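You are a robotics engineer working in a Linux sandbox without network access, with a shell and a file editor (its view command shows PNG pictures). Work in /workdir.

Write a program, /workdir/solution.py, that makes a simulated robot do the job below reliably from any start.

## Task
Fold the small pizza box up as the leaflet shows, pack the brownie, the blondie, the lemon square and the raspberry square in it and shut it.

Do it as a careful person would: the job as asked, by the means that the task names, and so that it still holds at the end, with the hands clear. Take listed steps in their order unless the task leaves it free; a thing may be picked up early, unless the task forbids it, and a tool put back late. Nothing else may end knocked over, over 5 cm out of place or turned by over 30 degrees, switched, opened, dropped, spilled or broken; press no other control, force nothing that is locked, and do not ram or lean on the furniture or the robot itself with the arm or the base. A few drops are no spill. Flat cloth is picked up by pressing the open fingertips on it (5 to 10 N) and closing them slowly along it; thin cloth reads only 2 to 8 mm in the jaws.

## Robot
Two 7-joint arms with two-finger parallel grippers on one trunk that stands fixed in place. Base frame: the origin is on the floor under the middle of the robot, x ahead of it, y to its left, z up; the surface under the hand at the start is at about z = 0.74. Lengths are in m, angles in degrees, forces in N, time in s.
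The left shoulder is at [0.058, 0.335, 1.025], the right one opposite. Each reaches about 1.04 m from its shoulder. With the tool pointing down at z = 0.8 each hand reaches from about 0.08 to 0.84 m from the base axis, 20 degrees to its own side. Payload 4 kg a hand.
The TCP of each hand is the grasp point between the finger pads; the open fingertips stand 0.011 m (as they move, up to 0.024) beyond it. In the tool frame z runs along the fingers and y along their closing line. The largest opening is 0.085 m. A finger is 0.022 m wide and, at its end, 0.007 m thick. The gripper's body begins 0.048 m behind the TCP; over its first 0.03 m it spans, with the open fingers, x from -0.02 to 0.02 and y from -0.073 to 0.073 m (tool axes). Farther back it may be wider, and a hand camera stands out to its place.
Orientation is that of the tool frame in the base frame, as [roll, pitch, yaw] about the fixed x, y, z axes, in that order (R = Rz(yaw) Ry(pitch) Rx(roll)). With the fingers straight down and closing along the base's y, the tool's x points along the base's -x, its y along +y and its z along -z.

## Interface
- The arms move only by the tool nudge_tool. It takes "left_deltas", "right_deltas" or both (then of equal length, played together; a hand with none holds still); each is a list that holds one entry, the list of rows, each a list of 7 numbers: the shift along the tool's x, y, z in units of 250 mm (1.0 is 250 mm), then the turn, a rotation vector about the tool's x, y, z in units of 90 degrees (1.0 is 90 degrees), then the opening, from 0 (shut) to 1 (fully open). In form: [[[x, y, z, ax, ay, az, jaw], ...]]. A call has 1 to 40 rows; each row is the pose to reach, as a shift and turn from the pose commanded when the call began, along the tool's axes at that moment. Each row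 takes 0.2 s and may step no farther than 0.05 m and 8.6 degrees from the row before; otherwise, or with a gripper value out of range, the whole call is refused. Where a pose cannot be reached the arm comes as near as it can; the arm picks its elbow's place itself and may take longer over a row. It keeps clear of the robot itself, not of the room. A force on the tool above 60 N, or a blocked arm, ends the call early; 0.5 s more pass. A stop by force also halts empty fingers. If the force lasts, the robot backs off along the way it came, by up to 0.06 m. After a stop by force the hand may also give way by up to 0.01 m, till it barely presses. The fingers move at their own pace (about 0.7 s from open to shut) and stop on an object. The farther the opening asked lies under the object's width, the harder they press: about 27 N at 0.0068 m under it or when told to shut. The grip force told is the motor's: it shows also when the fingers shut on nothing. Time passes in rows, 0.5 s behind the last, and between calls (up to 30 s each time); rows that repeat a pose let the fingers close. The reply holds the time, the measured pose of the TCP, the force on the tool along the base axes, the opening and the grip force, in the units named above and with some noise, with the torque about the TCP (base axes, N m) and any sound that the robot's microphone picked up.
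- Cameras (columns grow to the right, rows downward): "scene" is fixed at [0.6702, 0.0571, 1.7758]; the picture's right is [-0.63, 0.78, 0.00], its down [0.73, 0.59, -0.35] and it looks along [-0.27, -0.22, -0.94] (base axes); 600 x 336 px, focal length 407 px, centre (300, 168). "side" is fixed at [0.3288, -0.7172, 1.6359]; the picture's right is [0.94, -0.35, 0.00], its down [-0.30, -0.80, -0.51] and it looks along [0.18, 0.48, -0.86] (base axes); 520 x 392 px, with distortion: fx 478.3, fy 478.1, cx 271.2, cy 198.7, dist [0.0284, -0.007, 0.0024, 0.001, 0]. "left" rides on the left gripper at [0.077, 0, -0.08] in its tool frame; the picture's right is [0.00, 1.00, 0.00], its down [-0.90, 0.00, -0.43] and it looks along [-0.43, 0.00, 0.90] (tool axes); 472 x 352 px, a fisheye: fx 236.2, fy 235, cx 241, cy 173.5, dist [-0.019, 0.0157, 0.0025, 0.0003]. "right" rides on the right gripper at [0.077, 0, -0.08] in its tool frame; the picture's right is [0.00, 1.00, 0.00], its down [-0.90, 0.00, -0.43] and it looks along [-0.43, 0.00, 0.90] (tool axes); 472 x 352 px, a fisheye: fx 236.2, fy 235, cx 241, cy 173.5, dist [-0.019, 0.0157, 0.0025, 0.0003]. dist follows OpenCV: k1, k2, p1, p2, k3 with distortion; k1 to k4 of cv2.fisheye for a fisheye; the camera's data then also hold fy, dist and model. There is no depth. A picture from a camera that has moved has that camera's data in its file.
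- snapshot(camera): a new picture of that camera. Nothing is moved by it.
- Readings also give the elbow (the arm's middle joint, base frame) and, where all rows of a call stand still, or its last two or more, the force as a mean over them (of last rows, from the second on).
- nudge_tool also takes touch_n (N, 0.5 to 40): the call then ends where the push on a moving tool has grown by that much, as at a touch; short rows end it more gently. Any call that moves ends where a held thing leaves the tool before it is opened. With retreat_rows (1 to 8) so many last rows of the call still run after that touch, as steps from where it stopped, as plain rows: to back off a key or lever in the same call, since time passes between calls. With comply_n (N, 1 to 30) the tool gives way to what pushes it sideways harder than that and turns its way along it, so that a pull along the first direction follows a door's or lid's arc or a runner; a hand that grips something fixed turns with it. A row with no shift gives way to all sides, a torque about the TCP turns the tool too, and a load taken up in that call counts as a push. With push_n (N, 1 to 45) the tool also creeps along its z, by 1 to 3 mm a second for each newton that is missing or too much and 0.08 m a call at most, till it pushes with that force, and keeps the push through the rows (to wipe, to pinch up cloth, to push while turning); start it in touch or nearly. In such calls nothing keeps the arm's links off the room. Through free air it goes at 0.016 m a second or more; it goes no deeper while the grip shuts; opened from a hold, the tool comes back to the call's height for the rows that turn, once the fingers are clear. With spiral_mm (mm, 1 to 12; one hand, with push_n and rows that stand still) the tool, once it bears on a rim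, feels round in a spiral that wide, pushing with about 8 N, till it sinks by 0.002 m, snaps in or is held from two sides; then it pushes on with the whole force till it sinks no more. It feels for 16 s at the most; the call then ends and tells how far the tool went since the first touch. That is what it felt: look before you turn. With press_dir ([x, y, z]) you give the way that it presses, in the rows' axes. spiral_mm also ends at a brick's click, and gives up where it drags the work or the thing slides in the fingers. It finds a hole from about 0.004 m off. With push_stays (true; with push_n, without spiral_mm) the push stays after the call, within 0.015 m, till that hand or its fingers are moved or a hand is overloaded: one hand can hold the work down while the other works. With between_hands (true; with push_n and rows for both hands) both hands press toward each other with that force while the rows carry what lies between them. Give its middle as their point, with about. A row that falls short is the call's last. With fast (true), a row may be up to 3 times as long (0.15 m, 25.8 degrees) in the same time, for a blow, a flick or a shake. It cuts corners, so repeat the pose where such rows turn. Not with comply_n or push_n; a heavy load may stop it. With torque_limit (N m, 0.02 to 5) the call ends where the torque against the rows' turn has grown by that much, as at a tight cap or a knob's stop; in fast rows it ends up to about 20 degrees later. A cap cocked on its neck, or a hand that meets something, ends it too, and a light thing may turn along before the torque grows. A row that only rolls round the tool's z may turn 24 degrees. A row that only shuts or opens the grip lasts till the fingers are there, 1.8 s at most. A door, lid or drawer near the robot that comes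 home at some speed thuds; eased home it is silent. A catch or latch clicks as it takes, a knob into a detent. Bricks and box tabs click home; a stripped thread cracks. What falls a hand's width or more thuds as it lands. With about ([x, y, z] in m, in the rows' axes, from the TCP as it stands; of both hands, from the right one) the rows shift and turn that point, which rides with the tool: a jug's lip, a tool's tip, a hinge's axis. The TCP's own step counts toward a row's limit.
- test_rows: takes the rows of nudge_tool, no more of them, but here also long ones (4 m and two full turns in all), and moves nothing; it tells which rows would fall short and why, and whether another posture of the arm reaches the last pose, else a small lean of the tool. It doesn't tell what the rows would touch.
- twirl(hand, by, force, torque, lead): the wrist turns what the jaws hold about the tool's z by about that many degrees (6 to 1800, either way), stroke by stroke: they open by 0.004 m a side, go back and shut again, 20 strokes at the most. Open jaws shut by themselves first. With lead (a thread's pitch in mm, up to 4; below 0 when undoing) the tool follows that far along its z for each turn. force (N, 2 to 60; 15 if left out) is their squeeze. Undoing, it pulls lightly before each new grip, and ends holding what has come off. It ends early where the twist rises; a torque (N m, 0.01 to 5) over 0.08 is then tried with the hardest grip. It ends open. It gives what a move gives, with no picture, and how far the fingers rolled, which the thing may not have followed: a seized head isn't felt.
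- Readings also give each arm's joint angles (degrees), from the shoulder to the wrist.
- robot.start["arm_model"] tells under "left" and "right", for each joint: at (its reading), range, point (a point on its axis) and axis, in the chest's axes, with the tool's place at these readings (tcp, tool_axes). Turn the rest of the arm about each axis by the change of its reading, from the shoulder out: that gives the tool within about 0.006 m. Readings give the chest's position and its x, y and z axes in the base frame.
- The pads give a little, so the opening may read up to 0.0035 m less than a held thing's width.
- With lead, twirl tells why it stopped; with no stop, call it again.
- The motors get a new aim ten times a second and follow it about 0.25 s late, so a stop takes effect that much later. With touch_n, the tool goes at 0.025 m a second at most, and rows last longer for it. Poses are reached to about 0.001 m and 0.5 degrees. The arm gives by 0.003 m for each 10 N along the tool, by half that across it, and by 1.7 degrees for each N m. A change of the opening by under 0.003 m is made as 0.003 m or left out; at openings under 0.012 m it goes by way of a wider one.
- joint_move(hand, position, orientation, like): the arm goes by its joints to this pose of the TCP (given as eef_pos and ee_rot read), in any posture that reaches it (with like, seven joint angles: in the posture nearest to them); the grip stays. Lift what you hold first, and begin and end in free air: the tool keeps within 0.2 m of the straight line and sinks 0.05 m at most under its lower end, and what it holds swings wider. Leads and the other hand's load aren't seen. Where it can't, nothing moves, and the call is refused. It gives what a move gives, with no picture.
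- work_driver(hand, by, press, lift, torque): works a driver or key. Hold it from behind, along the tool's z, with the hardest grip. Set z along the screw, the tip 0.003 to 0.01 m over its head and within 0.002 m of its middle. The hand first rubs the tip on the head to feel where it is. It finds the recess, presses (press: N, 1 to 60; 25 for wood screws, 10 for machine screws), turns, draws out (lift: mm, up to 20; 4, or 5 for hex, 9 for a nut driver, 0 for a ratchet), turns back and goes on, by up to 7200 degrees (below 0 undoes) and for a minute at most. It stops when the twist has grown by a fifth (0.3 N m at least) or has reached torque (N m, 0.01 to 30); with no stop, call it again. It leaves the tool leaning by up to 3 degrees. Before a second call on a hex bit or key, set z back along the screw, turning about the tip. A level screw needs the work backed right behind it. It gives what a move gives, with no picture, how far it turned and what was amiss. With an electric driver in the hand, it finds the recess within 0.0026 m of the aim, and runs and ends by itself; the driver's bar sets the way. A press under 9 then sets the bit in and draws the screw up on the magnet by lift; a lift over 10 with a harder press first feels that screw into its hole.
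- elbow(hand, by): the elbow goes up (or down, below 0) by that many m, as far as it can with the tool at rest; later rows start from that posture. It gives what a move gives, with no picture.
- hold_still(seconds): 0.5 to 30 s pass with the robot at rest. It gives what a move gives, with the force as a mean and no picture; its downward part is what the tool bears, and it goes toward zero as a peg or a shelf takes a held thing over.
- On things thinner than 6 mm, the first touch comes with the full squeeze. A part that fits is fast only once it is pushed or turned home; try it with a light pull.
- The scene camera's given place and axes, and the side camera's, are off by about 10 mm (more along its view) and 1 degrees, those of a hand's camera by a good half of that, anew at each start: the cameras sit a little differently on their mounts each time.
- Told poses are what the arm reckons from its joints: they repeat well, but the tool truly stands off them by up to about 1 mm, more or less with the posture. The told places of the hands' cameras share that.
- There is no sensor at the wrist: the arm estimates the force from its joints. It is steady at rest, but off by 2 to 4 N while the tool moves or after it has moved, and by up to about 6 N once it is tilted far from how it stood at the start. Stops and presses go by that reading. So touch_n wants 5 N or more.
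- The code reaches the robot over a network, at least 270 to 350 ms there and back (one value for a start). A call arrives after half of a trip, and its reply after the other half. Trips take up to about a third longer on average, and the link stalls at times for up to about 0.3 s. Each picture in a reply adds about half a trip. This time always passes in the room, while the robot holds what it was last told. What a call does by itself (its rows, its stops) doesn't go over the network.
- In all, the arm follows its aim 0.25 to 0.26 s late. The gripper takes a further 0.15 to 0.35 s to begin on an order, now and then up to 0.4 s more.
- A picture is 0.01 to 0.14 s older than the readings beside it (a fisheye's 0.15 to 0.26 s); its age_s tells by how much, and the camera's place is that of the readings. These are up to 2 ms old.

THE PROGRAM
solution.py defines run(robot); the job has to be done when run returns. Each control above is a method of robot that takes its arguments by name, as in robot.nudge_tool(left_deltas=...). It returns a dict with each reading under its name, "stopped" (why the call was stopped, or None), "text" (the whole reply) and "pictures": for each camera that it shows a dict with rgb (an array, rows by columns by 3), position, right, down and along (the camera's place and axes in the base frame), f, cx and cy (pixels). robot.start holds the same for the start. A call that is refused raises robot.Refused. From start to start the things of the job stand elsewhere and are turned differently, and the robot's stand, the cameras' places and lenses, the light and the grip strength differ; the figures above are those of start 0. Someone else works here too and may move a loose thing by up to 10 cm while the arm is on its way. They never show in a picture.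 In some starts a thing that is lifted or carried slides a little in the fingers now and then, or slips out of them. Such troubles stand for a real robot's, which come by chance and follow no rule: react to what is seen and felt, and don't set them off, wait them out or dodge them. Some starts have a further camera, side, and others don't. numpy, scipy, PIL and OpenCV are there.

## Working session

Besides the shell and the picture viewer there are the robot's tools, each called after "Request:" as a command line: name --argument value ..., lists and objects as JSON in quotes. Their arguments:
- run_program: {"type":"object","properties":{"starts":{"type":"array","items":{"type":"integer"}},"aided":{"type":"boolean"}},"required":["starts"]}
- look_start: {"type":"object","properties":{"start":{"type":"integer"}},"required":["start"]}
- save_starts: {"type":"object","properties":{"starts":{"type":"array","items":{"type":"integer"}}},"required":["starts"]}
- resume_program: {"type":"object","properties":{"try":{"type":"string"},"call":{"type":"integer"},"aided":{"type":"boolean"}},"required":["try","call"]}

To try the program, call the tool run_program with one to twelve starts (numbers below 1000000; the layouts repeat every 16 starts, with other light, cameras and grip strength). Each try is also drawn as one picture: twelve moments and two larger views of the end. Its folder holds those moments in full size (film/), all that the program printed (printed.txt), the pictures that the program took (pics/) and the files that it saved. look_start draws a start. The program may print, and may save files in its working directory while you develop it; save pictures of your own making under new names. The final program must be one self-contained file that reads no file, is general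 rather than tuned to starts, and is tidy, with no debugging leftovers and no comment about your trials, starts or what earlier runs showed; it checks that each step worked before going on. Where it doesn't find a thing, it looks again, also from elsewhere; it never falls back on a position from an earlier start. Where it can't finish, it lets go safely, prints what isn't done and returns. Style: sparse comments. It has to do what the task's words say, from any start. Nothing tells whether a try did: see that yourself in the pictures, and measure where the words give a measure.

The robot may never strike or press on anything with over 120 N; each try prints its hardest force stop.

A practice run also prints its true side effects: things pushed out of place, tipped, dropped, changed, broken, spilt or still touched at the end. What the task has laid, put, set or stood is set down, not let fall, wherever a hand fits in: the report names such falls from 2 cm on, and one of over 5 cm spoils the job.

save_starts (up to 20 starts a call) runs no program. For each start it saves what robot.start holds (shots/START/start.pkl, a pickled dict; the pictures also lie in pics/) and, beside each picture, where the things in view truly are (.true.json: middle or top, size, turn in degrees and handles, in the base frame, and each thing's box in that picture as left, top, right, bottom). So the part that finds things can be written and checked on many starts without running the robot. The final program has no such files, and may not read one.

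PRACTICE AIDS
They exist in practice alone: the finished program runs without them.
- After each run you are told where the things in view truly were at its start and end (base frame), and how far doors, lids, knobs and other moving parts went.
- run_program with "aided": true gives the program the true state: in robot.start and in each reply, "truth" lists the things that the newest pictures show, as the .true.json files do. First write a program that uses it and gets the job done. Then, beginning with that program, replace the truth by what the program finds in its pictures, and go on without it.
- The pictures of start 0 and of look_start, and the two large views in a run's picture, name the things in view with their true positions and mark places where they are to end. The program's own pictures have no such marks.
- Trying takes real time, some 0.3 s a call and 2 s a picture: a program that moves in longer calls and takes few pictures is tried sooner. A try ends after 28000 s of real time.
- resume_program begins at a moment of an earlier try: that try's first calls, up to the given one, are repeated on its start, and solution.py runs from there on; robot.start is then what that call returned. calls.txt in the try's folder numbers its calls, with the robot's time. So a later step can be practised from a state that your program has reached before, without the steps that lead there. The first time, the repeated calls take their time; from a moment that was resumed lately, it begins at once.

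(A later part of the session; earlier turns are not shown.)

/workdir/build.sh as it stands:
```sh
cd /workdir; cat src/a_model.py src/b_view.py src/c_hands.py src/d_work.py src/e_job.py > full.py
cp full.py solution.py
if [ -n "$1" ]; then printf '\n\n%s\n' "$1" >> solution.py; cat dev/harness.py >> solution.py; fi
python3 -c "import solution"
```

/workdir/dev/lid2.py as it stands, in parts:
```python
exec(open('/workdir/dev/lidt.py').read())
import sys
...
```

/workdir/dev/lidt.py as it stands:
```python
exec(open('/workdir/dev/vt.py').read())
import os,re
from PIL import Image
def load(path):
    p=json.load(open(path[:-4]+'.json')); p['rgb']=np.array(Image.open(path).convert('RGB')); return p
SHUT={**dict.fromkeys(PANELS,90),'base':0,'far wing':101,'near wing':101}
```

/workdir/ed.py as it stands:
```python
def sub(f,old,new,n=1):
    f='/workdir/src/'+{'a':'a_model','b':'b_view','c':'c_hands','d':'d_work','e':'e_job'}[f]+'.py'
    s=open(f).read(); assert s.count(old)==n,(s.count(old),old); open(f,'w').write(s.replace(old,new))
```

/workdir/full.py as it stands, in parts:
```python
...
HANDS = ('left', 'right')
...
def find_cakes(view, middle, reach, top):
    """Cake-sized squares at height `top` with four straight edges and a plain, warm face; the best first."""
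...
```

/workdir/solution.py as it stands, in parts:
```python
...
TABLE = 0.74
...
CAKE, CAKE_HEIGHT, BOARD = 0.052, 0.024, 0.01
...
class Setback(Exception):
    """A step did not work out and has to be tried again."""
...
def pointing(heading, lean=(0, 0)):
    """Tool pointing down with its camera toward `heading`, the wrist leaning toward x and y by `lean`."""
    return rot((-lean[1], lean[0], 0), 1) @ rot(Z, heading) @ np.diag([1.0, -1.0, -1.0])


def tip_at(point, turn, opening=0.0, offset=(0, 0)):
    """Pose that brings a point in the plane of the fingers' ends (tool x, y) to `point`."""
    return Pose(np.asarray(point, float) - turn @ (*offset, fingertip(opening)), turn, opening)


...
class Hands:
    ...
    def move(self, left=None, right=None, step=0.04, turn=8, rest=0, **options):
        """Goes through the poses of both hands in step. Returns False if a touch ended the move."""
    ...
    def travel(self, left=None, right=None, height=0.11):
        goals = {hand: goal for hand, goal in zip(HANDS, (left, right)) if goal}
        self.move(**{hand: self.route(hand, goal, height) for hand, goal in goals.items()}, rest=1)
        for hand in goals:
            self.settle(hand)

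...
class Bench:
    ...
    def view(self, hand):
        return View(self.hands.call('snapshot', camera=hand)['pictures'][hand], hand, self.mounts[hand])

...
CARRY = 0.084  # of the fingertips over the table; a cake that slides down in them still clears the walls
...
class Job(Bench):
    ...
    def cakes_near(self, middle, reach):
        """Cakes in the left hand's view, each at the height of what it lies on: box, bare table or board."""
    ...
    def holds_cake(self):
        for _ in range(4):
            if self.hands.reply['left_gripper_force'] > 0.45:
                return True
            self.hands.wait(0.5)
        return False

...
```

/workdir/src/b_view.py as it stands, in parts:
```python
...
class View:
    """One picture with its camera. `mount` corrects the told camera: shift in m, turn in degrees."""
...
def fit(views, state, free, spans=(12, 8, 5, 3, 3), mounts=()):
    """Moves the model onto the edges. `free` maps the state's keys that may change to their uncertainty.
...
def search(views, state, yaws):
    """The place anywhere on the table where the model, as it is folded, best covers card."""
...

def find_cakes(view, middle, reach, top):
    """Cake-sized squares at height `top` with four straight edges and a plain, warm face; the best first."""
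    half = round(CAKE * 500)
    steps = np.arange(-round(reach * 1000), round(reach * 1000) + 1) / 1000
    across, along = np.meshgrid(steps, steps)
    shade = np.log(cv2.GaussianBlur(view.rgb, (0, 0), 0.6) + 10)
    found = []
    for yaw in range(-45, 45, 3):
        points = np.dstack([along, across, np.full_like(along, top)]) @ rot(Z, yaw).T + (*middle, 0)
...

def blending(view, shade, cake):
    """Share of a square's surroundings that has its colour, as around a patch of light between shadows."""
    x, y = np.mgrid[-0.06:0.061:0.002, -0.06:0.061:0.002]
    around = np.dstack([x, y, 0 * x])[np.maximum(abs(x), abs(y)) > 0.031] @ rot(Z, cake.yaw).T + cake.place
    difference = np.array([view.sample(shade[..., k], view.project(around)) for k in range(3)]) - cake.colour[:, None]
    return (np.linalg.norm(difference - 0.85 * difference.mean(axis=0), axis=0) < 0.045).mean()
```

```bash
cd /workdir; cat > dev/stack.py <<'EOF'
exec(open('/workdir/dev/lidt.py').read())
import glob,sys,inspect
from multiprocessing import Pool
PLACE = {'x': 0.01, 'y': 0.01, 'yaw': 3}
fs=[f for f in sorted(glob.glob(f'/workdir/runs/070_start305/pics/*.png')) if not os.path.basename(f).startswith('000')]
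m={h:np.zeros(6) for h in HANDS}
V=lambda f:(lambda h:View(load(f),h,m[h]))('left' if 'left' in f else 'right')
views=[V(f) for f in fs[:8]]
st=search(views[:3],{},range(-180,180,4))
st,sh=fit(views,st,PLACE,(20,14,10,6,4,3,3),HANDS)
print(sh,m)
src=open('src/b_view.py').read()
s=src[src.index('def find_cakes'):src.index('def blending')].replace('def find_cakes','def fc2').replace('0.36','0.2')
exec(s)
def job(a):
    f,top=a
    v=V(f)
    cs=fc2(v,(0.55,0.14),0.13,top)
    return f[-12:],top,[(round(c.score,2),np.round(c.place[:2],3).tolist(),c.yaw) for c in cs[:4]]
fs=[(f'runs/070_start305/pics/{n}_left.png',t) for n in (392,394,414,416,436,438) for t in (0.774,0.798,0.804,0.81)]
with Pool(8) as P:
    for r in P.map(job,fs): print(r)
EOF
time python3 dev/stack.py
```

```text
1.0 {'left': array([ 0.0027,  0.0001,  0.0181, -0.7485,  0.2952,  0.4035]), 'right': array([ 0.0021, -0.0035,  0.004 , -0.1545, -0.4166, -0.1309])}
('392_left.png', 0.774, [(0.66, [0.621, 0.175], -3), (0.61, [0.622, 0.244], 3), (0.59, [0.536, 0.144], -3)])
('392_left.png', 0.798, [(0.73, [0.532, 0.145], -3), (0.5, [0.611, 0.237], 3), (0.47, [0.611, 0.173], -3)])
('392_left.png', 0.804, [(0.71, [0.53, 0.145], -3), (0.46, [0.609, 0.236], 3), (0.45, [0.609, 0.173], -3)])
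('392_left.png', 0.81, [(0.68, [0.529, 0.146], -3), (0.42, [0.607, 0.172], -6), (0.4, [0.606, 0.235], 3)])
('394_left.png', 0.774, [(0.59, [0.623, 0.175], -3), (0.56, [0.623, 0.244], 3)])
('394_left.png', 0.798, [(0.39, [0.626, 0.231], 0), (0.27, [0.623, 0.177], -3)])
('394_left.png', 0.804, [(0.24, [0.626, 0.221], -3)])
('394_left.png', 0.81, [(0.2, [0.627, 0.219], -6)])
('414_left.png', 0.774, [(0.63, [0.621, 0.175], -6), (0.6, [0.536, 0.144], -3), (0.35, [0.606, 0.125], -6)])
('414_left.png', 0.798, [(0.74, [0.532, 0.145], -3), (0.46, [0.611, 0.173], -3)])
('414_left.png', 0.804, [(0.73, [0.531, 0.146], -3), (0.43, [0.609, 0.172], -6)])
('414_left.png', 0.81, [(0.68, [0.529, 0.146], -3), (0.4, [0.607, 0.178], -3)])
('416_left.png', 0.774, [(0.52, [0.624, 0.175], -6), (0.28, [0.504, 0.145], -3)])
('416_left.png', 0.798, [(0.49, [0.533, 0.148], 0), (0.37, [0.591, 0.199], -3)])
('416_left.png', 0.804, [(0.38, [0.646, 0.223], -3), (0.36, [0.543, 0.149], 3)])
('416_left.png', 0.81, [(0.46, [0.649, 0.219], -3), (0.23, [0.55, 0.152], 18)])
('436_left.png', 0.774, [(0.6, [0.536, 0.144], -3)])
('436_left.png', 0.798, [(0.73, [0.532, 0.145], -3)])
('436_left.png', 0.804, [(0.71, [0.53, 0.146], -3)])
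('436_left.png', 0.81, [(0.68, [0.529, 0.146], -3)])
('438_left.png', 0.774, [(0.33, [0.538, 0.155], 0)])
('438_left.png', 0.798, [(0.5, [0.532, 0.143], 0), (0.38, [0.594, 0.115], 0)])
('438_left.png', 0.804, [(0.45, [0.532, 0.138], -3), (0.39, [0.589, 0.113], 0)])
('438_left.png', 0.81, [(0.4, [0.536, 0.185], 0), (0.37, [0.534, 0.133], 0), (0.37, [0.583, 0.112], 0)])
real	0m8.763s
user	0m12.524s
sys	0m1.470s
```

```bash
cd /workdir; cat > dev/stack2.py <<'EOF'
exec(open('/workdir/dev/lidt.py').read())
import glob,sys
from multiprocessing import Pool
PLACE = {'x': 0.01, 'y': 0.01, 'yaw': 3}
def one(d):
    fs=[f for f in sorted(glob.glob(d+'/pics/*.png')) if not os.path.basename(f).startswith('000')]
    m={h:np.zeros(6) for h in HANDS}
    V=lambda f:(lambda h:View(load(f),h,m[h]))('left' if 'left' in f else 'right')
    views=[V(f) for f in fs[:8]]
    st=search(views[:3],{},range(-180,180,4))
    st,sh=fit(views,st,PLACE,(20,14,10,6,4,3,3),HANDS)
    out=[]; n=0
    L=[f for f in fs[-45:] if 'left' in f]
    for a,b in zip(L,L[1:]):
        pos=json.load(open(a[:-4]+'.json'))['position']
        if abs(pos[2]-1.1)<0.02 and abs(pos[0]-0.48)<0.01 and abs(pos[1]-0.16)<0.01:
            n+=1
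            if n not in (1,3): continue
            pb=json.load(open(b[:-4]+'.json')); q=np.array(pb['position']); al=np.array(pb['along'])
            for f,mid,reach in ((a,(0.52,0.22),0.2),(b,(q+al*0.165)[:2],0.1)):
                v=V(f); r=[]
                for c in find_cakes(v,mid,reach,0.774):
                    p=[k for k in find_cakes(v,c.place[:2],0.055,0.798)]
                    r.append(round((p[0].score if p else 0.3)-c.score,2))
                out.append(r)
    return d[-8:],out
with Pool(8) as P:
    for r in P.map(one,sorted(glob.glob('runs/070_start*'))): print(r)
EOF
nproc; time timeout 170 python3 dev/stack2.py
```

```text
2
('start222', [[-0.12, -0.12, -0.0, -0.13], [-0.31], [-0.13], [-0.44]])
('start304', [[-0.25, -0.23, -0.18, -0.19], [-0.4, -0.23], [-0.26, -0.17], [-0.27]])
('start305', [[-0.18, -0.11, -0.16, -0.1], [-0.3], [-0.19, -0.1, 0.14], [-0.3, -0.17]])
('start307', [[-0.18, -0.12, -0.17, -0.19], [-0.31], [-0.18, -0.18], [-0.41]])
('start308', [[-0.26, -0.15, -0.11, -0.06], [-0.28], [-0.22, -0.18], [-0.31]])
('start310', [[-0.19, -0.11, -0.15, -0.18], [-0.29], [-0.17, -0.11], [-0.41]])
('start312', [[-0.1, -0.16, -0.12, -0.18], [-0.29], [-0.12, -0.14], [-0.38]])
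('start313', [[-0.08, -0.04, -0.07, -0.14], [-0.28], [-0.1, -0.09], [-0.38]])
('start315', [[-0.02, -0.29, -0.18, -0.07], [-0.32], [-0.02, -0.17], [-0.29]])
('start316', [[-0.11, -0.17, -0.03, -0.08], [-0.38], [-0.03, -0.09], [-0.33]])
('start318', [[-0.2, 0.01, -0.11, -0.07], [-0.32], [-0.22, -0.09], [-0.44]])
('start319', [[-0.08, -0.13, -0.02], [-0.19], [-0.08], [-0.4]])
real	0m26.421s
user	0m46.881s
sys	0m3.274s
```

```bash
cd /workdir; cat > /tmp/p.py <<'EOF'
from ed import sub
sub('e', """        self.laid = set()  # the spots on which a cake was set down
""", """        self.laid = set()  # the spots on which a cake was set down
        self.slipped = False
""")
sub('e', """class Job(Bench):
""", """def piled(cake):
    return cake.place[2] > TABLE + 2 * CAKE_HEIGHT


class Job(Bench):
""")
sub('e', '''each at the height of what it lies on: box, bare table or board."""''', '''each at the height of what it lies on: box, table, board or another cake."""''')
sub('e', """            if height == BOARD:
                cakes.append(cake)
""", """            if height == BOARD:
                higher = find_cakes(view, cake.place[:2], 0.055, cake.place[2] + CAKE_HEIGHT) if self.slipped else []
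                cakes.append(next((other for other in higher if other.score > cake.score + 0.08), cake))
""")
sub('e', """            if cakes:
                return cakes
        raise Setback('no cake was found')""", """            if cakes:
                return list(filter(piled, cakes)) or cakes
        raise Setback('no cake was found')""")
sub('e', """            if np.linalg.norm((hands.aim['left'].position - cake.place)[:2]) < 0.008 and choices is not cakes:
                break
            hands.travel(left=tip_at(np.r_[cake.place[:2], TABLE + CARRY], pointing(heading), 0.066), height=CARRY)
            cakes = self.cakes_near(cake.place[:2], 0.15)
""", """            hover = np.r_[cake.place[:2], TABLE + CARRY + CAKE_HEIGHT * piled(cake)]
            if np.linalg.norm((hands.aim['left'].position - hover)[:2]) < 0.008 and choices is not cakes:
                break
            hands.travel(left=tip_at(hover, pointing(heading), 0.066), height=CARRY)
            cakes = (find_cakes(self.view('left'), hover[:2], 0.06, cake.place[2])[:1] if piled(cake)
                     else self.cakes_near(hover[:2], 0.15))
""")
sub('e', """        hands.move(left=tip_at(np.r_[cake.place[:2], TABLE + CARRY], pointing(heading), wide))
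""", """        hands.move(left=tip_at(hover, pointing(heading), wide))
""")
sub('e', """            if not self.holds_cake():
                raise Setback('the cake slipped out of the fingers')
""", """            if not self.holds_cake():
                self.slipped = True
                raise Setback('the cake slipped out of the fingers')
""")
EOF
PYTHONPATH=. python3 /tmp/p.py && sh build.sh && cp solution.py pure_071.py && python3 -c "import solution" && diff pure_070.py solution.py
```

```text
762c762
< GRIPS = 0.057, 0.0534, 0.0498, 0.0462  # openings; closing in small steps leaves no dent
---
> GRIPS = 0.055, 0.0512, 0.0478  # openings; closing in small steps leaves no dent
777a778,781
> def piled(cake):
>     return cake.place[2] > TABLE + 2 * CAKE_HEIGHT
> 
> 
781a786
>         self.slipped = False
1070c1075
<         """Cakes in the left hand's view, each at the height of what it lies on: box, bare table or board."""
---
>         """Cakes in the left hand's view, each at the height of what it lies on: box, table, board or another cake."""
1082c1087,1088
<                 cakes.append(cake)
---
>                 higher = find_cakes(view, cake.place[:2], 0.055, cake.place[2] + CAKE_HEIGHT) if self.slipped else []
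>                 cakes.append(next((other for other in higher if other.score > cake.score + 0.08), cake))
1106c1112
<                 return cakes
---
>                 return list(filter(piled, cakes)) or cakes
1125c1131,1132
<             if np.linalg.norm((hands.aim['left'].position - cake.place)[:2]) < 0.008 and choices is not cakes:
---
>             hover = np.r_[cake.place[:2], TABLE + CARRY + CAKE_HEIGHT * piled(cake)]
>             if np.linalg.norm((hands.aim['left'].position - hover)[:2]) < 0.008 and choices is not cakes:
1127,1128c1134,1136
<             hands.travel(left=tip_at(np.r_[cake.place[:2], TABLE + CARRY], pointing(heading), 0.066), height=CARRY)
<             cakes = self.cakes_near(cake.place[:2], 0.15)
---
>             hands.travel(left=tip_at(hover, pointing(heading), 0.066), height=CARRY)
>             cakes = (find_cakes(self.view('left'), hover[:2], 0.06, cake.place[2])[:1] if piled(cake)
>                      else self.cakes_near(hover[:2], 0.15))
1135c1143
<         hands.move(left=tip_at(np.r_[cake.place[:2], TABLE + CARRY], pointing(heading), wide))
---
>         hands.move(left=tip_at(hover, pointing(heading), wide))
1178a1187
>                 self.slipped = True
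```

Request:
run_program --starts '[305,308,400,401,402,404,405,407,409,412,414,415]'

```text
start 305: the program ran to its end; ended at 1005 s after 384 calls; force stops 0; side effects: none; picture: runs/071_start305/film.png
truly, at the start (base frame, m): small pizza box middle [0.499, -0.172, 0.741], turned -157.0 degrees; brownie middle [0.535, 0.147, 0.762], turned 1.0 degrees; small pizza box inside top [0.499, -0.174, 0.743], turned -157.0 degrees; blondie middle [0.621, 0.144, 0.762], turned -6.0 degrees; lemon square middle [0.538, 0.247, 0.762], turned -4.0 degrees; raspberry square middle [0.624, 0.244, 0.762], turned 3.0 degrees; small pizza box right side middle [0.395, -0.216, 0.741], turned to 0.0 degrees (shut 90.0, open 0.0); small pizza box right front ear middle [0.35, -0.107, 0.741], turned to -0.0 degrees (shut 90.0, open 0.0); small pizza box front wall middle [0.453, -0.064, 0.741], turned to -0.0 degrees (shut 90.0, open 0.0); small pizza box wall top middle [0.442, -0.037, 0.741], turned to -0.0 degrees (shut 90.0, open 0.0); cooling board middle [0.579, 0.196, 0.745], turned -2.0 degrees; small pizza box right back ear middle [0.44, -0.323, 0.741], turned to 0.0 degrees (shut 90.0, open 0.0); small pizza box back wall middle [0.544, -0.28, 0.741], turned to -0.0 degrees (shut 90.0, open 0.0); small pizza box inner wall middle [0.431, -0.011, 0.741], turned to 0.0 degrees (shut 90.0, open 0.0); small pizza box left side middle [0.602, -0.129, 0.741], turned to 0.0 degrees (shut 90.0, open 0.0); small pizza box left front ear middle [0.556, -0.021, 0.741], turned to -0.0 degrees (shut 90.0, open 0.0)
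truly, at the end (base frame, m): small pizza box middle [0.491, -0.141, 0.741], turned 179.0 degrees; brownie middle [0.458, -0.175, 0.755], turned 0.0 degrees; small pizza box inside top [0.491, -0.142, 0.743], turned 179.0 degrees; blondie middle [0.526, -0.176, 0.755], turned -91.0 degrees; lemon square middle [0.526, -0.11, 0.755], turned -1.0 degrees; raspberry square middle [0.456, -0.107, 0.755], turned -1.0 degrees; small pizza box wall top middle [0.491, -0.052, 0.793], turned to 89.4 degrees (shut 90.0, open 0.0); small pizza box lid middle [0.491, -0.148, 0.789], turned to 94.5 degrees (shut 90.0, open 0.0); small pizza box inner wall middle [0.491, -0.056, 0.767], turned to 89.8 degrees (shut 90.0, open 0.0); small pizza box front wall middle [0.491, -0.049, 0.767], turned to 89.4 degrees (shut 90.0, open 0.0); small pizza box lid flap middle [0.491, -0.061, 0.765], turned to 85.3 degrees (shut 90.0, open 0.0); small pizza box right front ear middle [0.435, -0.052, 0.766], turned to 89.6 degrees (shut 90.0, open 0.0); small pizza box left front ear middle [0.548, -0.053, 0.766], turned to 89.6 degrees (shut 90.0, open 0.0); small pizza box right lid wing middle [0.412, -0.144, 0.769], turned to 101.3 degrees (shut 90.0, open 0.0); small pizza box left lid wing middle [0.568, -0.146, 0.77], turned to 102.6 degrees (shut 90.0, open 0.0); small pizza box right side middle [0.405, -0.14, 0.767], turned to 91.2 degrees (shut 90.0, open 0.0)
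truly, parts that move: small pizza box right side turns from 90 (shut) to 0 (open) degrees: 0 at the start, 0 to 159.2 on the way, 91.2 at the end; small pizza box right front ear turns from 90 (shut) to 0 (open) degrees: -0 at the start, -73.2 to 151.5 on the way, 89.6 at the end; small pizza box front wall turns from 90 (shut) to 0 (open) degrees: -0 at the start, -0 to 90.6 on the way, 89.4 at the end; small pizza box wall top turns from 90 (shut) to 0 (open) degrees: -0 at the start, -0 to 91.2 on the way, 89.4 at the end; small pizza box right back ear turns from 90 (shut) to 0 (open) degrees: 0 at the start, -73.1 to 153.1 on the way, 89.5 at the end; small pizza box back wall turns from 90 (shut) to 0 (open) degrees: -0 at the start, -0.2 to 90.5 on the way, 87.7 at the end; small pizza box inner wall turns from 90 (shut) to 0 (open) degrees: 0 at the start, 0 to 139.1 on the way, 89.8 at the end; small pizza box left side turns from 90 (shut) to 0 (open) degrees: 0 at the start, 0 to 158.7 on the way, 91.2 at the end
cake 3: the cake was not gripped
The box is folded, packed and shut.

start 308: the program ran to its end; ended at 954 s after 365 calls; force stops 0; side effects: none; picture: runs/071_start308/film.png
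truly, at the start (base frame, m): small pizza box middle [0.513, -0.196, 0.741], turned 158.0 degrees; brownie middle [0.444, 0.219, 0.762], turned -160.0 degrees; small pizza box inside top [0.513, -0.198, 0.743], turned 158.0 degrees; blondie middle [0.361, 0.194, 0.762], turned -167.0 degrees; lemon square middle [0.473, 0.124, 0.762], turned -165.0 degrees; raspberry square middle [0.391, 0.098, 0.762], turned -158.0 degrees; cooling board middle [0.417, 0.159, 0.745], turned -163.0 degrees; small pizza box right side middle [0.409, -0.154, 0.741], turned to 0.0 degrees (shut 90.0, open 0.0); small pizza box back wall middle [0.469, -0.305, 0.741], turned to -0.0 degrees (shut 90.0, open 0.0); small pizza box left side middle [0.617, -0.238, 0.741], turned to 0.0 degrees (shut 90.0, open 0.0); small pizza box front wall middle [0.557, -0.088, 0.741], turned to -0.0 degrees (shut 90.0, open 0.0); small pizza box wall top middle [0.568, -0.061, 0.741], turned to -0.0 degrees (shut 90.0, open 0.0); small pizza box right back ear middle [0.366, -0.262, 0.741], turned to 0.0 degrees (shut 90.0, open 0.0); small pizza box right front ear middle [0.454, -0.045, 0.741], turned to -0.0 degrees (shut 90.0, open 0.0); small pizza box left back ear middle [0.573, -0.347, 0.741], turned to 0.0 degrees (shut 90.0, open 0.0); small pizza box left front ear middle [0.661, -0.13, 0.741], turned to -0.0 degrees (shut 90.0, open 0.0)
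truly, at the end (base frame, m): small pizza box middle [0.448, -0.188, 0.741], turned 175.0 degrees; brownie middle [0.416, -0.154, 0.755], turned 175.0 degrees; small pizza box inside top [0.448, -0.19, 0.743], turned 175.0 degrees; blondie middle [0.487, -0.162, 0.755], turned 85.0 degrees; lemon square middle [0.48, -0.226, 0.755], turned 85.0 degrees; raspberry square middle [0.411, -0.219, 0.755], turned 175.0 degrees; small pizza box wall top middle [0.456, -0.1, 0.793], turned to 89.8 degrees (shut 90.0, open 0.0); small pizza box lid middle [0.447, -0.195, 0.789], turned to 94.3 degrees (shut 90.0, open 0.0); small pizza box inner wall middle [0.455, -0.104, 0.767], turned to 89.4 degrees (shut 90.0, open 0.0); small pizza box front wall middle [0.456, -0.097, 0.767], turned to 89.5 degrees (shut 90.0, open 0.0); small pizza box lid flap middle [0.455, -0.108, 0.765], turned to 85.5 degrees (shut 90.0, open 0.0); small pizza box right front ear middle [0.399, -0.095, 0.766], turned to 89.6 degrees (shut 90.0, open 0.0); small pizza box left front ear middle [0.512, -0.105, 0.766], turned to 89.6 degrees (shut 90.0, open 0.0); small pizza box right lid wing middle [0.37, -0.186, 0.77], turned to 102.0 degrees (shut 90.0, open 0.0); small pizza box left lid wing middle [0.525, -0.199, 0.77], turned to 101.7 degrees (shut 90.0, open 0.0); small pizza box right side middle [0.362, -0.181, 0.767], turned to 91.3 degrees (shut 90.0, open 0.0)
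truly, parts that move: small pizza box right side turns from 90 (shut) to 0 (open) degrees: 0 at the start, 0 to 158.7 on the way, 91.3 at the end; small pizza box back wall turns from 90 (shut) to 0 (open) degrees: -0 at the start, -0.3 to 90.5 on the way, 87.7 at the end; small pizza box left side turns from 90 (shut) to 0 (open) degrees: 0 at the start, 0 to 159.3 on the way, 91.3 at the end; small pizza box front wall turns from 90 (shut) to 0 (open) degrees: -0 at the start, -0 to 90.6 on the way, 89.5 at the end; small pizza box wall top turns from 90 (shut) to 0 (open) degrees: -0 at the start, -0 to 91.5 on the way, 89.8 at the end; small pizza box right back ear turns from 90 (shut) to 0 (open) degrees: 0 at the start, -71.6 to 150.6 on the way, 89.5 at the end; small pizza box right front ear turns from 90 (shut) to 0 (open) degrees: -0 at the start, -71.7 to 151.2 on the way, 89.6 at the end; small pizza box left back ear turns from 90 (shut) to 0 (open) degrees: 0 at the start, -73.5 to 147.8 on the way, 89.5 at the end
The box is folded, packed and shut.

start 400: the program ran to its end; ended at 898 s after 353 calls; force stops 0; side effects: none; picture: runs/071_start400/film.png
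truly, at the start (base frame, m): small pizza box middle [0.404, -0.208, 0.741], turned -162.0 degrees; brownie middle [0.428, 0.1, 0.762], turned 12.0 degrees; small pizza box inside top [0.404, -0.209, 0.743], turned -162.0 degrees; blondie middle [0.513, 0.114, 0.762], turned 5.0 degrees; lemon square middle [0.412, 0.199, 0.762], turned 7.0 degrees; raspberry square middle [0.497, 0.212, 0.762], turned 14.0 degrees; small pizza box left side middle [0.51, -0.172, 0.741], turned to 0.0 degrees (shut 90.0, open 0.0); small pizza box left back ear middle [0.547, -0.283, 0.741], turned to 0.0 degrees (shut 90.0, open 0.0); small pizza box left front ear middle [0.473, -0.061, 0.741], turned to -0.0 degrees (shut 90.0, open 0.0); small pizza box back wall middle [0.441, -0.319, 0.741], turned to -0.0 degrees (shut 90.0, open 0.0); cooling board middle [0.463, 0.156, 0.745], turned 9.0 degrees; pizza box leaflet middle [0.76, -0.248, 0.873], turned -80.0 degrees; small pizza box front wall middle [0.367, -0.096, 0.741], turned to -0.0 degrees (shut 90.0, open 0.0); small pizza box wall top middle [0.358, -0.069, 0.741], turned to -0.0 degrees (shut 90.0, open 0.0); small pizza box left lid wing middle [0.574, -0.396, 0.741], turned to 0.0 degrees (shut 90.0, open 0.0); small pizza box right side middle [0.297, -0.243, 0.741], turned to 0.0 degrees (shut 90.0, open 0.0)
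truly, at the end (base frame, m): small pizza box middle [0.443, -0.189, 0.741], turned 179.0 degrees; brownie middle [0.407, -0.156, 0.755], turned -1.0 degrees; small pizza box inside top [0.443, -0.191, 0.743], turned 179.0 degrees; blondie middle [0.476, -0.157, 0.755], turned -91.0 degrees; lemon square middle [0.479, -0.222, 0.755], turned -89.0 degrees; raspberry square middle [0.408, -0.224, 0.755], turned 0.0 degrees; small pizza box wall top middle [0.444, -0.101, 0.792], turned to 91.1 degrees (shut 90.0, open 0.0); small pizza box lid middle [0.443, -0.196, 0.789], turned to 94.4 degrees (shut 90.0, open 0.0); small pizza box inner wall middle [0.444, -0.105, 0.767], turned to 88.1 degrees (shut 90.0, open 0.0); small pizza box front wall middle [0.444, -0.097, 0.767], turned to 89.5 degrees (shut 90.0, open 0.0); small pizza box lid flap middle [0.444, -0.109, 0.765], turned to 85.4 degrees (shut 90.0, open 0.0); small pizza box left front ear middle [0.501, -0.102, 0.766], turned to 89.6 degrees (shut 90.0, open 0.0); small pizza box right front ear middle [0.388, -0.1, 0.766], turned to 89.6 degrees (shut 90.0, open 0.0); small pizza box left lid wing middle [0.521, -0.195, 0.77], turned to 101.7 degrees (shut 90.0, open 0.0); small pizza box right lid wing middle [0.366, -0.193, 0.77], turned to 102.8 degrees (shut 90.0, open 0.0); small pizza box left side middle [0.529, -0.19, 0.767], turned to 91.4 degrees (shut 90.0, open 0.0)
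truly, parts that move: small pizza box left side turns from 90 (shut) to 0 (open) degrees: 0 at the start, 0 to 159.1 on the way, 91.4 at the end; small pizza box left back ear turns from 90 (shut) to 0 (open) degrees: 0 at the start, -72.7 to 150.2 on the way, 89.5 at the end; small pizza box left front ear turns from 90 (shut) to 0 (open) degrees: -0 at the start, -72.8 to 149.1 on the way, 89.6 at the end; small pizza box back wall turns from 90 (shut) to 0 (open) degrees: -0 at the start, -0.3 to 90.5 on the way, 87.7 at the end; small pizza box front wall turns from 90 (shut) to 0 (open) degrees: -0 at the start, -0 to 90.6 on the way, 89.5 at the end; small pizza box wall top turns from 90 (shut) to 0 (open) degrees: -0 at the start, -0 to 92.8 on the way, 91.1 at the end; small pizza box left lid wing turns from 90 (shut) to 0 (open) degrees: 0 at the start, 0 to 170.4 on the way, 101.7 at the end; small pizza box right side turns from 90 (shut) to 0 (open) degrees: 0 at the start, 0 to 159 on the way, 91.4 at the end
The box is folded, packed and shut.

start 401: the program ran to its end; ended at 928 s after 362 calls; force stops 0; side effects: none; picture: runs/071_start401/film.png
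truly, at the start (base frame, m): small pizza box middle [0.498, -0.172, 0.741], turned -157.0 degrees; brownie middle [0.535, 0.147, 0.762], turned 1.0 degrees; small pizza box inside top [0.499, -0.174, 0.743], turned -157.0 degrees; blondie middle [0.621, 0.144, 0.762], turned -6.0 degrees; lemon square middle [0.538, 0.247, 0.762], turned -4.0 degrees; raspberry square middle [0.624, 0.244, 0.762], turned 3.0 degrees; cooling board middle [0.579, 0.195, 0.745], turned -2.0 degrees; small pizza box front wall middle [0.453, -0.064, 0.741], turned to -0.0 degrees (shut 90.0, open 0.0); small pizza box wall top middle [0.442, -0.038, 0.741], turned to -0.0 degrees (shut 90.0, open 0.0); small pizza box right front ear middle [0.35, -0.107, 0.741], turned to -0.0 degrees (shut 90.0, open 0.0); small pizza box inner wall middle [0.431, -0.011, 0.741], turned to 0.0 degrees (shut 90.0, open 0.0); small pizza box right side middle [0.395, -0.216, 0.741], turned to 0.0 degrees (shut 90.0, open 0.0); small pizza box left front ear middle [0.556, -0.021, 0.741], turned to -0.0 degrees (shut 90.0, open 0.0); small pizza box left side middle [0.602, -0.129, 0.741], turned to 0.0 degrees (shut 90.0, open 0.0); small pizza box back wall middle [0.544, -0.281, 0.741], turned to -0.0 degrees (shut 90.0, open 0.0); small pizza box right back ear middle [0.44, -0.323, 0.741], turned to 0.0 degrees (shut 90.0, open 0.0)
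truly, at the end (base frame, m): small pizza box middle [0.49, -0.143, 0.741], turned -178.0 degrees; brownie middle [0.459, -0.178, 0.755], turned 3.0 degrees; small pizza box inside top [0.49, -0.145, 0.743], turned -178.0 degrees; blondie middle [0.527, -0.178, 0.755], turned -88.0 degrees; lemon square middle [0.525, -0.11, 0.755], turned -88.0 degrees; raspberry square middle [0.455, -0.111, 0.755], turned 2.0 degrees; small pizza box wall top middle [0.488, -0.055, 0.793], turned to 88.9 degrees (shut 90.0, open 0.0); small pizza box lid middle [0.491, -0.15, 0.789], turned to 94.5 degrees (shut 90.0, open 0.0); small pizza box inner wall middle [0.488, -0.058, 0.767], turned to 90.3 degrees (shut 90.0, open 0.0); small pizza box front wall middle [0.488, -0.051, 0.767], turned to 89.5 degrees (shut 90.0, open 0.0); small pizza box lid flap middle [0.488, -0.063, 0.765], turned to 85.3 degrees (shut 90.0, open 0.0); small pizza box right front ear middle [0.431, -0.056, 0.766], turned to 89.6 degrees (shut 90.0, open 0.0); small pizza box left front ear middle [0.544, -0.053, 0.766], turned to 89.6 degrees (shut 90.0, open 0.0); small pizza box right lid wing middle [0.412, -0.15, 0.769], turned to 100.6 degrees (shut 90.0, open 0.0); small pizza box left lid wing middle [0.569, -0.145, 0.769], turned to 100.6 degrees (shut 90.0, open 0.0); small pizza box right side middle [0.404, -0.145, 0.767], turned to 91.3 degrees (shut 90.0, open 0.0)
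truly, parts that move: small pizza box front wall turns from 90 (shut) to 0 (open) degrees: -0 at the start, -0 to 90.6 on the way, 89.5 at the end; small pizza box wall top turns from 90 (shut) to 0 (open) degrees: -0 at the start, -0 to 90.6 on the way, 88.9 at the end; small pizza box right front ear turns from 90 (shut) to 0 (open) degrees: -0 at the start, -72.3 to 150.2 on the way, 89.6 at the end; small pizza box inner wall turns from 90 (shut) to 0 (open) degrees: 0 at the start, 0 to 139 on the way, 90.3 at the end; small pizza box right side turns from 90 (shut) to 0 (open) degrees: 0 at the start, 0 to 158.9 on the way, 91.3 at the end; small pizza box left front ear turns from 90 (shut) to 0 (open) degrees: -0 at the start, -69.5 to 149.9 on the way, 89.6 at the end; small pizza box left side turns from 90 (shut) to 0 (open) degrees: 0 at the start, 0 to 158.1 on the way, 91.4 at the end; small pizza box back wall turns from 90 (shut) to 0 (open) degrees: -0 at the start, -0.2 to 90.5 on the way, 87.7 at the end
The box is folded, packed and shut.

start 402: the program ran to its end; ended at 942 s after 365 calls; force stops 0; side effects: none; picture: runs/071_start402/film.png
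truly, at the start (base frame, m): small pizza box middle [0.411, -0.265, 0.741], turned 166.0 degrees; brownie middle [0.405, 0.259, 0.762], turned -119.0 degrees; small pizza box inside top [0.41, -0.267, 0.743], turned 166.0 degrees; blondie middle [0.36, 0.186, 0.762], turned -126.0 degrees; lemon square middle [0.49, 0.206, 0.762], turned -124.0 degrees; raspberry square middle [0.445, 0.133, 0.762], turned -117.0 degrees; cooling board middle [0.425, 0.196, 0.745], turned -122.0 degrees; pizza box leaflet middle [0.69, -0.175, 0.873], turned -108.0 degrees; small pizza box left side middle [0.52, -0.292, 0.741], turned to 0.0 degrees (shut 90.0, open 0.0); small pizza box left front ear middle [0.548, -0.178, 0.741], turned to -0.0 degrees (shut 90.0, open 0.0); small pizza box front wall middle [0.44, -0.151, 0.741], turned to -0.0 degrees (shut 90.0, open 0.0); small pizza box wall top middle [0.447, -0.123, 0.741], turned to -0.0 degrees (shut 90.0, open 0.0); small pizza box left back ear middle [0.491, -0.405, 0.741], turned to 0.0 degrees (shut 90.0, open 0.0); small pizza box inner wall middle [0.453, -0.096, 0.741], turned to 0.0 degrees (shut 90.0, open 0.0); small pizza box back wall middle [0.382, -0.379, 0.741], turned to -0.0 degrees (shut 90.0, open 0.0); small pizza box right side middle [0.302, -0.237, 0.741], turned to 0.0 degrees (shut 90.0, open 0.0)
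truly, at the end (base frame, m): small pizza box middle [0.372, -0.215, 0.741], turned 177.0 degrees; brownie middle [0.407, -0.25, 0.755], turned -93.0 degrees; small pizza box inside top [0.371, -0.216, 0.743], turned 177.0 degrees; lemon square middle [0.41, -0.185, 0.755], turned -94.0 degrees; raspberry square middle [0.338, -0.246, 0.755], turned -93.0 degrees; small pizza box wall top middle [0.377, -0.126, 0.793], turned to 89.7 degrees (shut 90.0, open 0.0); small pizza box lid middle [0.371, -0.222, 0.79], turned to 94.2 degrees (shut 90.0, open 0.0); small pizza box inner wall middle [0.377, -0.13, 0.767], turned to 89.5 degrees (shut 90.0, open 0.0); small pizza box front wall middle [0.377, -0.123, 0.767], turned to 89.5 degrees (shut 90.0, open 0.0); small pizza box lid flap middle [0.376, -0.135, 0.766], turned to 85.6 degrees (shut 90.0, open 0.0); small pizza box right front ear middle [0.32, -0.123, 0.766], turned to 89.6 degrees (shut 90.0, open 0.0); small pizza box left front ear middle [0.433, -0.13, 0.766], turned to 89.6 degrees (shut 90.0, open 0.0); small pizza box right lid wing middle [0.294, -0.214, 0.77], turned to 102.3 degrees (shut 90.0, open 0.0); small pizza box left lid wing middle [0.449, -0.224, 0.77], turned to 102.2 degrees (shut 90.0, open 0.0); small pizza box right side middle [0.286, -0.21, 0.767], turned to 91.4 degrees (shut 90.0, open 0.0); small pizza box left side middle [0.457, -0.22, 0.767], turned to 91.3 degrees (shut 90.0, open 0.0)
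truly, parts that move: small pizza box left side turns from 90 (shut) to 0 (open) degrees: 0 at the start, 0 to 159.4 on the way, 91.3 at the end; small pizza box left front ear turns from 90 (shut) to 0 (open) degrees: -0 at the start, -73.7 to 150.8 on the way, 89.6 at the end; small pizza box front wall turns from 90 (shut) to 0 (open) degrees: -0 at the start, -0 to 90.7 on the way, 89.5 at the end; small pizza box wall top turns from 90 (shut) to 0 (open) degrees: -0 at the start, -0 to 91.5 on the way, 89.7 at the end; small pizza box left back ear turns from 90 (shut) to 0 (open) degrees: 0 at the start, -73.6 to 150.5 on the way, 89.5 at the end; small pizza box inner wall turns from 90 (shut) to 0 (open) degrees: 0 at the start, 0 to 139.6 on the way, 89.5 at the end; small pizza box back wall turns from 90 (shut) to 0 (open) degrees: -0 at the start, -0.1 to 90.5 on the way, 87.7 at the end; small pizza box right side turns from 90 (shut) to 0 (open) degrees: 0 at the start, 0 to 159.3 on the way, 91.4 at the end
The box is folded, packed and shut.

start 404: the program ran to its end; ended at 923 s after 365 calls; force stops 0; side effects: none; picture: runs/071_start404/film.png
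truly, at the start (base frame, m): small pizza box middle [0.513, -0.196, 0.741], turned 158.0 degrees; brownie middle [0.444, 0.219, 0.762], turned -160.0 degrees; small pizza box inside top [0.513, -0.198, 0.743], turned 158.0 degrees; blondie middle [0.361, 0.194, 0.762], turned -167.0 degrees; lemon square middle [0.473, 0.124, 0.762], turned -165.0 degrees; raspberry square middle [0.391, 0.098, 0.762], turned -158.0 degrees; cooling board middle [0.417, 0.159, 0.745], turned -163.0 degrees; small pizza box right side middle [0.409, -0.154, 0.741], turned to 0.0 degrees (shut 90.0, open 0.0); small pizza box back wall middle [0.469, -0.305, 0.741], turned to -0.0 degrees (shut 90.0, open 0.0); small pizza box left side middle [0.617, -0.238, 0.741], turned to 0.0 degrees (shut 90.0, open 0.0); small pizza box front wall middle [0.557, -0.088, 0.741], turned to -0.0 degrees (shut 90.0, open 0.0); small pizza box right back ear middle [0.366, -0.262, 0.741], turned to 0.0 degrees (shut 90.0, open 0.0); small pizza box wall top middle [0.568, -0.061, 0.741], turned to -0.0 degrees (shut 90.0, open 0.0); small pizza box left back ear middle [0.573, -0.347, 0.741], turned to 0.0 degrees (shut 90.0, open 0.0); small pizza box right front ear middle [0.454, -0.045, 0.741], turned to -0.0 degrees (shut 90.0, open 0.0); small pizza box left front ear middle [0.661, -0.13, 0.741], turned to -0.0 degrees (shut 90.0, open 0.0)
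truly, at the end (base frame, m): small pizza box middle [0.441, -0.184, 0.741], turned 177.0 degrees; brownie middle [0.41, -0.151, 0.755], turned 176.0 degrees; small pizza box inside top [0.441, -0.185, 0.743], turned 177.0 degrees; blondie middle [0.479, -0.156, 0.755], turned 86.0 degrees; lemon square middle [0.477, -0.221, 0.755], turned 87.0 degrees; raspberry square middle [0.405, -0.216, 0.755], turned 177.0 degrees; small pizza box wall top middle [0.447, -0.095, 0.793], turned to 90.0 degrees (shut 90.0, open 0.0); small pizza box lid middle [0.441, -0.191, 0.79], turned to 94.2 degrees (shut 90.0, open 0.0); small pizza box inner wall middle [0.446, -0.099, 0.767], turned to 89.2 degrees (shut 90.0, open 0.0); small pizza box front wall middle [0.447, -0.092, 0.767], turned to 89.5 degrees (shut 90.0, open 0.0); small pizza box lid flap middle [0.446, -0.103, 0.766], turned to 85.5 degrees (shut 90.0, open 0.0); small pizza box right front ear middle [0.39, -0.092, 0.766], turned to 89.6 degrees (shut 90.0, open 0.0); small pizza box left front ear middle [0.503, -0.099, 0.766], turned to 89.6 degrees (shut 90.0, open 0.0); small pizza box right lid wing middle [0.364, -0.183, 0.77], turned to 102.7 degrees (shut 90.0, open 0.0); small pizza box left lid wing middle [0.519, -0.192, 0.77], turned to 101.8 degrees (shut 90.0, open 0.0); small pizza box right side middle [0.356, -0.178, 0.767], turned to 91.4 degrees (shut 90.0, open 0.0)
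truly, parts that move: small pizza box right side turns from 90 (shut) to 0 (open) degrees: 0 at the start, 0 to 158.8 on the way, 91.4 at the end; small pizza box back wall turns from 90 (shut) to 0 (open) degrees: -0 at the start, -0.4 to 90.5 on the way, 87.7 at the end; small pizza box left side turns from 90 (shut) to 0 (open) degrees: 0 at the start, 0 to 158.6 on the way, 91.5 at the end; small pizza box front wall turns from 90 (shut) to 0 (open) degrees: -0 at the start, -0 to 90.6 on the way, 89.5 at the end; small pizza box right back ear turns from 90 (shut) to 0 (open) degrees: 0 at the start, -71.7 to 151.3 on the way, 89.5 at the end; small pizza box wall top turns from 90 (shut) to 0 (open) degrees: -0 at the start, -0 to 91.8 on the way, 90 at the end; small pizza box left back ear turns from 90 (shut) to 0 (open) degrees: 0 at the start, -71.1 to 149 on the way, 89.5 at the end; small pizza box right front ear turns from 90 (shut) to 0 (open) degrees: -0 at the start, -71.8 to 149.8 on the way, 89.6 at the end
The box is folded, packed and shut.

start 405: the program ran to its end; ended at 1006 s after 389 calls; force stops 0; side effects: none; picture: runs/071_start405/film.png
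truly, at the start (base frame, m): small pizza box middle [0.379, -0.205, 0.741], turned 161.0 degrees; brownie middle [0.579, 0.106, 0.762], turned 108.0 degrees; small pizza box inside top [0.378, -0.206, 0.743], turned 161.0 degrees; blondie middle [0.556, 0.188, 0.762], turned 101.0 degrees; lemon square middle [0.482, 0.079, 0.762], turned 103.0 degrees; raspberry square middle [0.46, 0.162, 0.762], turned 110.0 degrees; small pizza box left back ear middle [0.446, -0.352, 0.741], turned to 0.0 degrees (shut 90.0, open 0.0); small pizza box left side middle [0.485, -0.242, 0.741], turned to 0.0 degrees (shut 90.0, open 0.0); pizza box leaflet middle [0.713, -0.238, 0.873], turned -89.0 degrees; small pizza box left lid wing middle [0.398, -0.458, 0.741], turned to 0.0 degrees (shut 90.0, open 0.0); small pizza box back wall middle [0.34, -0.316, 0.741], turned to -0.0 degrees (shut 90.0, open 0.0); cooling board middle [0.519, 0.134, 0.745], turned 105.0 degrees; small pizza box left front ear middle [0.523, -0.131, 0.741], turned to -0.0 degrees (shut 90.0, open 0.0); small pizza box lid middle [0.303, -0.421, 0.741], turned to 0.0 degrees (shut 90.0, open 0.0); small pizza box front wall middle [0.417, -0.094, 0.741], turned to -0.0 degrees (shut 90.0, open 0.0); small pizza box right back ear middle [0.234, -0.278, 0.741], turned to 0.0 degrees (shut 90.0, open 0.0)
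truly, at the end (base frame, m): small pizza box middle [0.436, -0.208, 0.741], turned 176.0 degrees; brownie middle [0.401, -0.238, 0.755], turned 86.0 degrees; small pizza box inside top [0.436, -0.21, 0.743], turned 176.0 degrees; blondie middle [0.47, -0.244, 0.755], turned 86.0 degrees; lemon square middle [0.406, -0.174, 0.755], turned 86.0 degrees; raspberry square middle [0.477, -0.18, 0.755], turned 87.0 degrees; small pizza box wall top middle [0.442, -0.12, 0.793], turned to 89.4 degrees (shut 90.0, open 0.0); small pizza box lid middle [0.435, -0.215, 0.789], turned to 94.4 degrees (shut 90.0, open 0.0); small pizza box inner wall middle [0.442, -0.124, 0.767], turned to 89.8 degrees (shut 90.0, open 0.0); small pizza box front wall middle [0.443, -0.117, 0.767], turned to 89.4 degrees (shut 90.0, open 0.0); small pizza box lid flap middle [0.442, -0.128, 0.765], turned to 85.3 degrees (shut 90.0, open 0.0); small pizza box left front ear middle [0.499, -0.124, 0.767], turned to 89.6 degrees (shut 90.0, open 0.0); small pizza box right front ear middle [0.386, -0.116, 0.766], turned to 89.6 degrees (shut 90.0, open 0.0); small pizza box left lid wing middle [0.513, -0.218, 0.769], turned to 101.3 degrees (shut 90.0, open 0.0); small pizza box right lid wing middle [0.358, -0.207, 0.77], turned to 102.1 degrees (shut 90.0, open 0.0); small pizza box left side middle [0.522, -0.215, 0.767], turned to 91.0 degrees (shut 90.0, open 0.0)
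truly, parts that move: small pizza box left back ear turns from 90 (shut) to 0 (open) degrees: 0 at the start, -73.1 to 149.5 on the way, 89.5 at the end; small pizza box left side turns from 90 (shut) to 0 (open) degrees: 0 at the start, 0 to 159.2 on the way, 91 at the end; small pizza box left lid wing turns from 90 (shut) to 0 (open) degrees: 0 at the start, 0 to 169.9 on the way, 101.3 at the end; small pizza box back wall turns from 90 (shut) to 0 (open) degrees: -0 at the start, -0.1 to 90.5 on the way, 87.7 at the end; small pizza box left front ear turns from 90 (shut) to 0 (open) degrees: -0 at the start, -73.2 to 150.9 on the way, 89.6 at the end; small pizza box lid turns from 90 (shut) to 0 (open) degrees: 0 at the start, -2.1 to 94.4 on the way, 94.4 at the end; small pizza box front wall turns from 90 (shut) to 0 (open) degrees: -0 at the start, -0 to 90.6 on the way, 89.4 at the end; small pizza box right back ear turns from 90 (shut) to 0 (open) degrees: 0 at the start, -72.8 to 149 on the way, 89.5 at the end
cake 1: a finger met something beside the cake
The box is folded, packed and shut.

start 407: the program ran to its end; ended at 909 s after 346 calls; force stops 0; side effects: none; picture: runs/071_start407/film.png
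truly, at the start (base frame, m): small pizza box middle [0.441, -0.031, 0.741], turned 179.0 degrees; brownie middle [0.495, 0.243, 0.762], turned 73.0 degrees; small pizza box inside top [0.441, -0.033, 0.743], turned 179.0 degrees; blondie middle [0.524, 0.324, 0.762], turned 66.0 degrees; lemon square middle [0.4, 0.276, 0.762], turned 68.0 degrees; raspberry square middle [0.429, 0.357, 0.762], turned 75.0 degrees; small pizza box right side middle [0.328, -0.03, 0.741], turned to 0.0 degrees (shut 90.0, open 0.0); small pizza box right front ear middle [0.33, 0.087, 0.741], turned to -0.0 degrees (shut 90.0, open 0.0); small pizza box front wall middle [0.442, 0.086, 0.741], turned to -0.0 degrees (shut 90.0, open 0.0); small pizza box wall top middle [0.442, 0.115, 0.741], turned to -0.0 degrees (shut 90.0, open 0.0); small pizza box inner wall middle [0.442, 0.143, 0.741], turned to 0.0 degrees (shut 90.0, open 0.0); small pizza box right back ear middle [0.327, -0.147, 0.741], turned to 0.0 degrees (shut 90.0, open 0.0); small pizza box back wall middle [0.439, -0.149, 0.741], turned to -0.0 degrees (shut 90.0, open 0.0); small pizza box left side middle [0.553, -0.032, 0.741], turned to 0.0 degrees (shut 90.0, open 0.0); small pizza box left front ear middle [0.554, 0.085, 0.741], turned to -0.0 degrees (shut 90.0, open 0.0); small pizza box left back ear middle [0.551, -0.149, 0.741], turned to 0.0 degrees (shut 90.0, open 0.0)
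truly, at the end (base frame, m): small pizza box middle [0.457, -0.166, 0.741], turned 179.0 degrees; brownie middle [0.424, -0.198, 0.755], turned 89.0 degrees; small pizza box inside top [0.457, -0.168, 0.743], turned 179.0 degrees; blondie middle [0.425, -0.133, 0.755], turned 89.0 degrees; lemon square middle [0.493, -0.134, 0.755], turned 89.0 degrees; raspberry square middle [0.493, -0.199, 0.755], turned 89.0 degrees; small pizza box wall top middle [0.459, -0.078, 0.793], turned to 89.7 degrees (shut 90.0, open 0.0); small pizza box lid middle [0.457, -0.173, 0.789], turned to 94.5 degrees (shut 90.0, open 0.0); small pizza box inner wall middle [0.459, -0.081, 0.767], turned to 89.5 degrees (shut 90.0, open 0.0); small pizza box front wall middle [0.459, -0.074, 0.767], turned to 89.5 degrees (shut 90.0, open 0.0); small pizza box lid flap middle [0.459, -0.086, 0.765], turned to 85.3 degrees (shut 90.0, open 0.0); small pizza box right front ear middle [0.402, -0.077, 0.766], turned to 89.6 degrees (shut 90.0, open 0.0); small pizza box left front ear middle [0.515, -0.079, 0.766], turned to 89.6 degrees (shut 90.0, open 0.0); small pizza box right lid wing middle [0.38, -0.169, 0.77], turned to 102.4 degrees (shut 90.0, open 0.0); small pizza box left lid wing middle [0.535, -0.172, 0.769], turned to 101.6 degrees (shut 90.0, open 0.0); small pizza box right side middle [0.371, -0.165, 0.767], turned to 91.2 degrees (shut 90.0, open 0.0)
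truly, parts that move: small pizza box right side turns from 90 (shut) to 0 (open) degrees: 0 at the start, 0 to 159.7 on the way, 91.2 at the end; small pizza box right front ear turns from 90 (shut) to 0 (open) degrees: -0 at the start, -74.8 to 149.7 on the way, 89.6 at the end; small pizza box front wall turns from 90 (shut) to 0 (open) degrees: -0 at the start, -0 to 90.6 on the way, 89.5 at the end; small pizza box wall top turns from 90 (shut) to 0 (open) degrees: -0 at the start, -0 to 91.5 on the way, 89.7 at the end; small pizza box inner wall turns from 90 (shut) to 0 (open) degrees: 0 at the start, 0 to 140.9 on the way, 89.5 at the end; small pizza box right back ear turns from 90 (shut) to 0 (open) degrees: 0 at the start, -74.8 to 147.3 on the way, 89.5 at the end; small pizza box back wall turns from 90 (shut) to 0 (open) degrees: -0 at the start, -0.2 to 90.5 on the way, 87.7 at the end; small pizza box left side turns from 90 (shut) to 0 (open) degrees: 0 at the start, 0 to 158.6 on the way, 91.5 at the end
The box is folded, packed and shut.

start 409: the program ran to its end; ended at 896 s after 354 calls; force stops 0; side effects: none; picture: runs/071_start409/film.png
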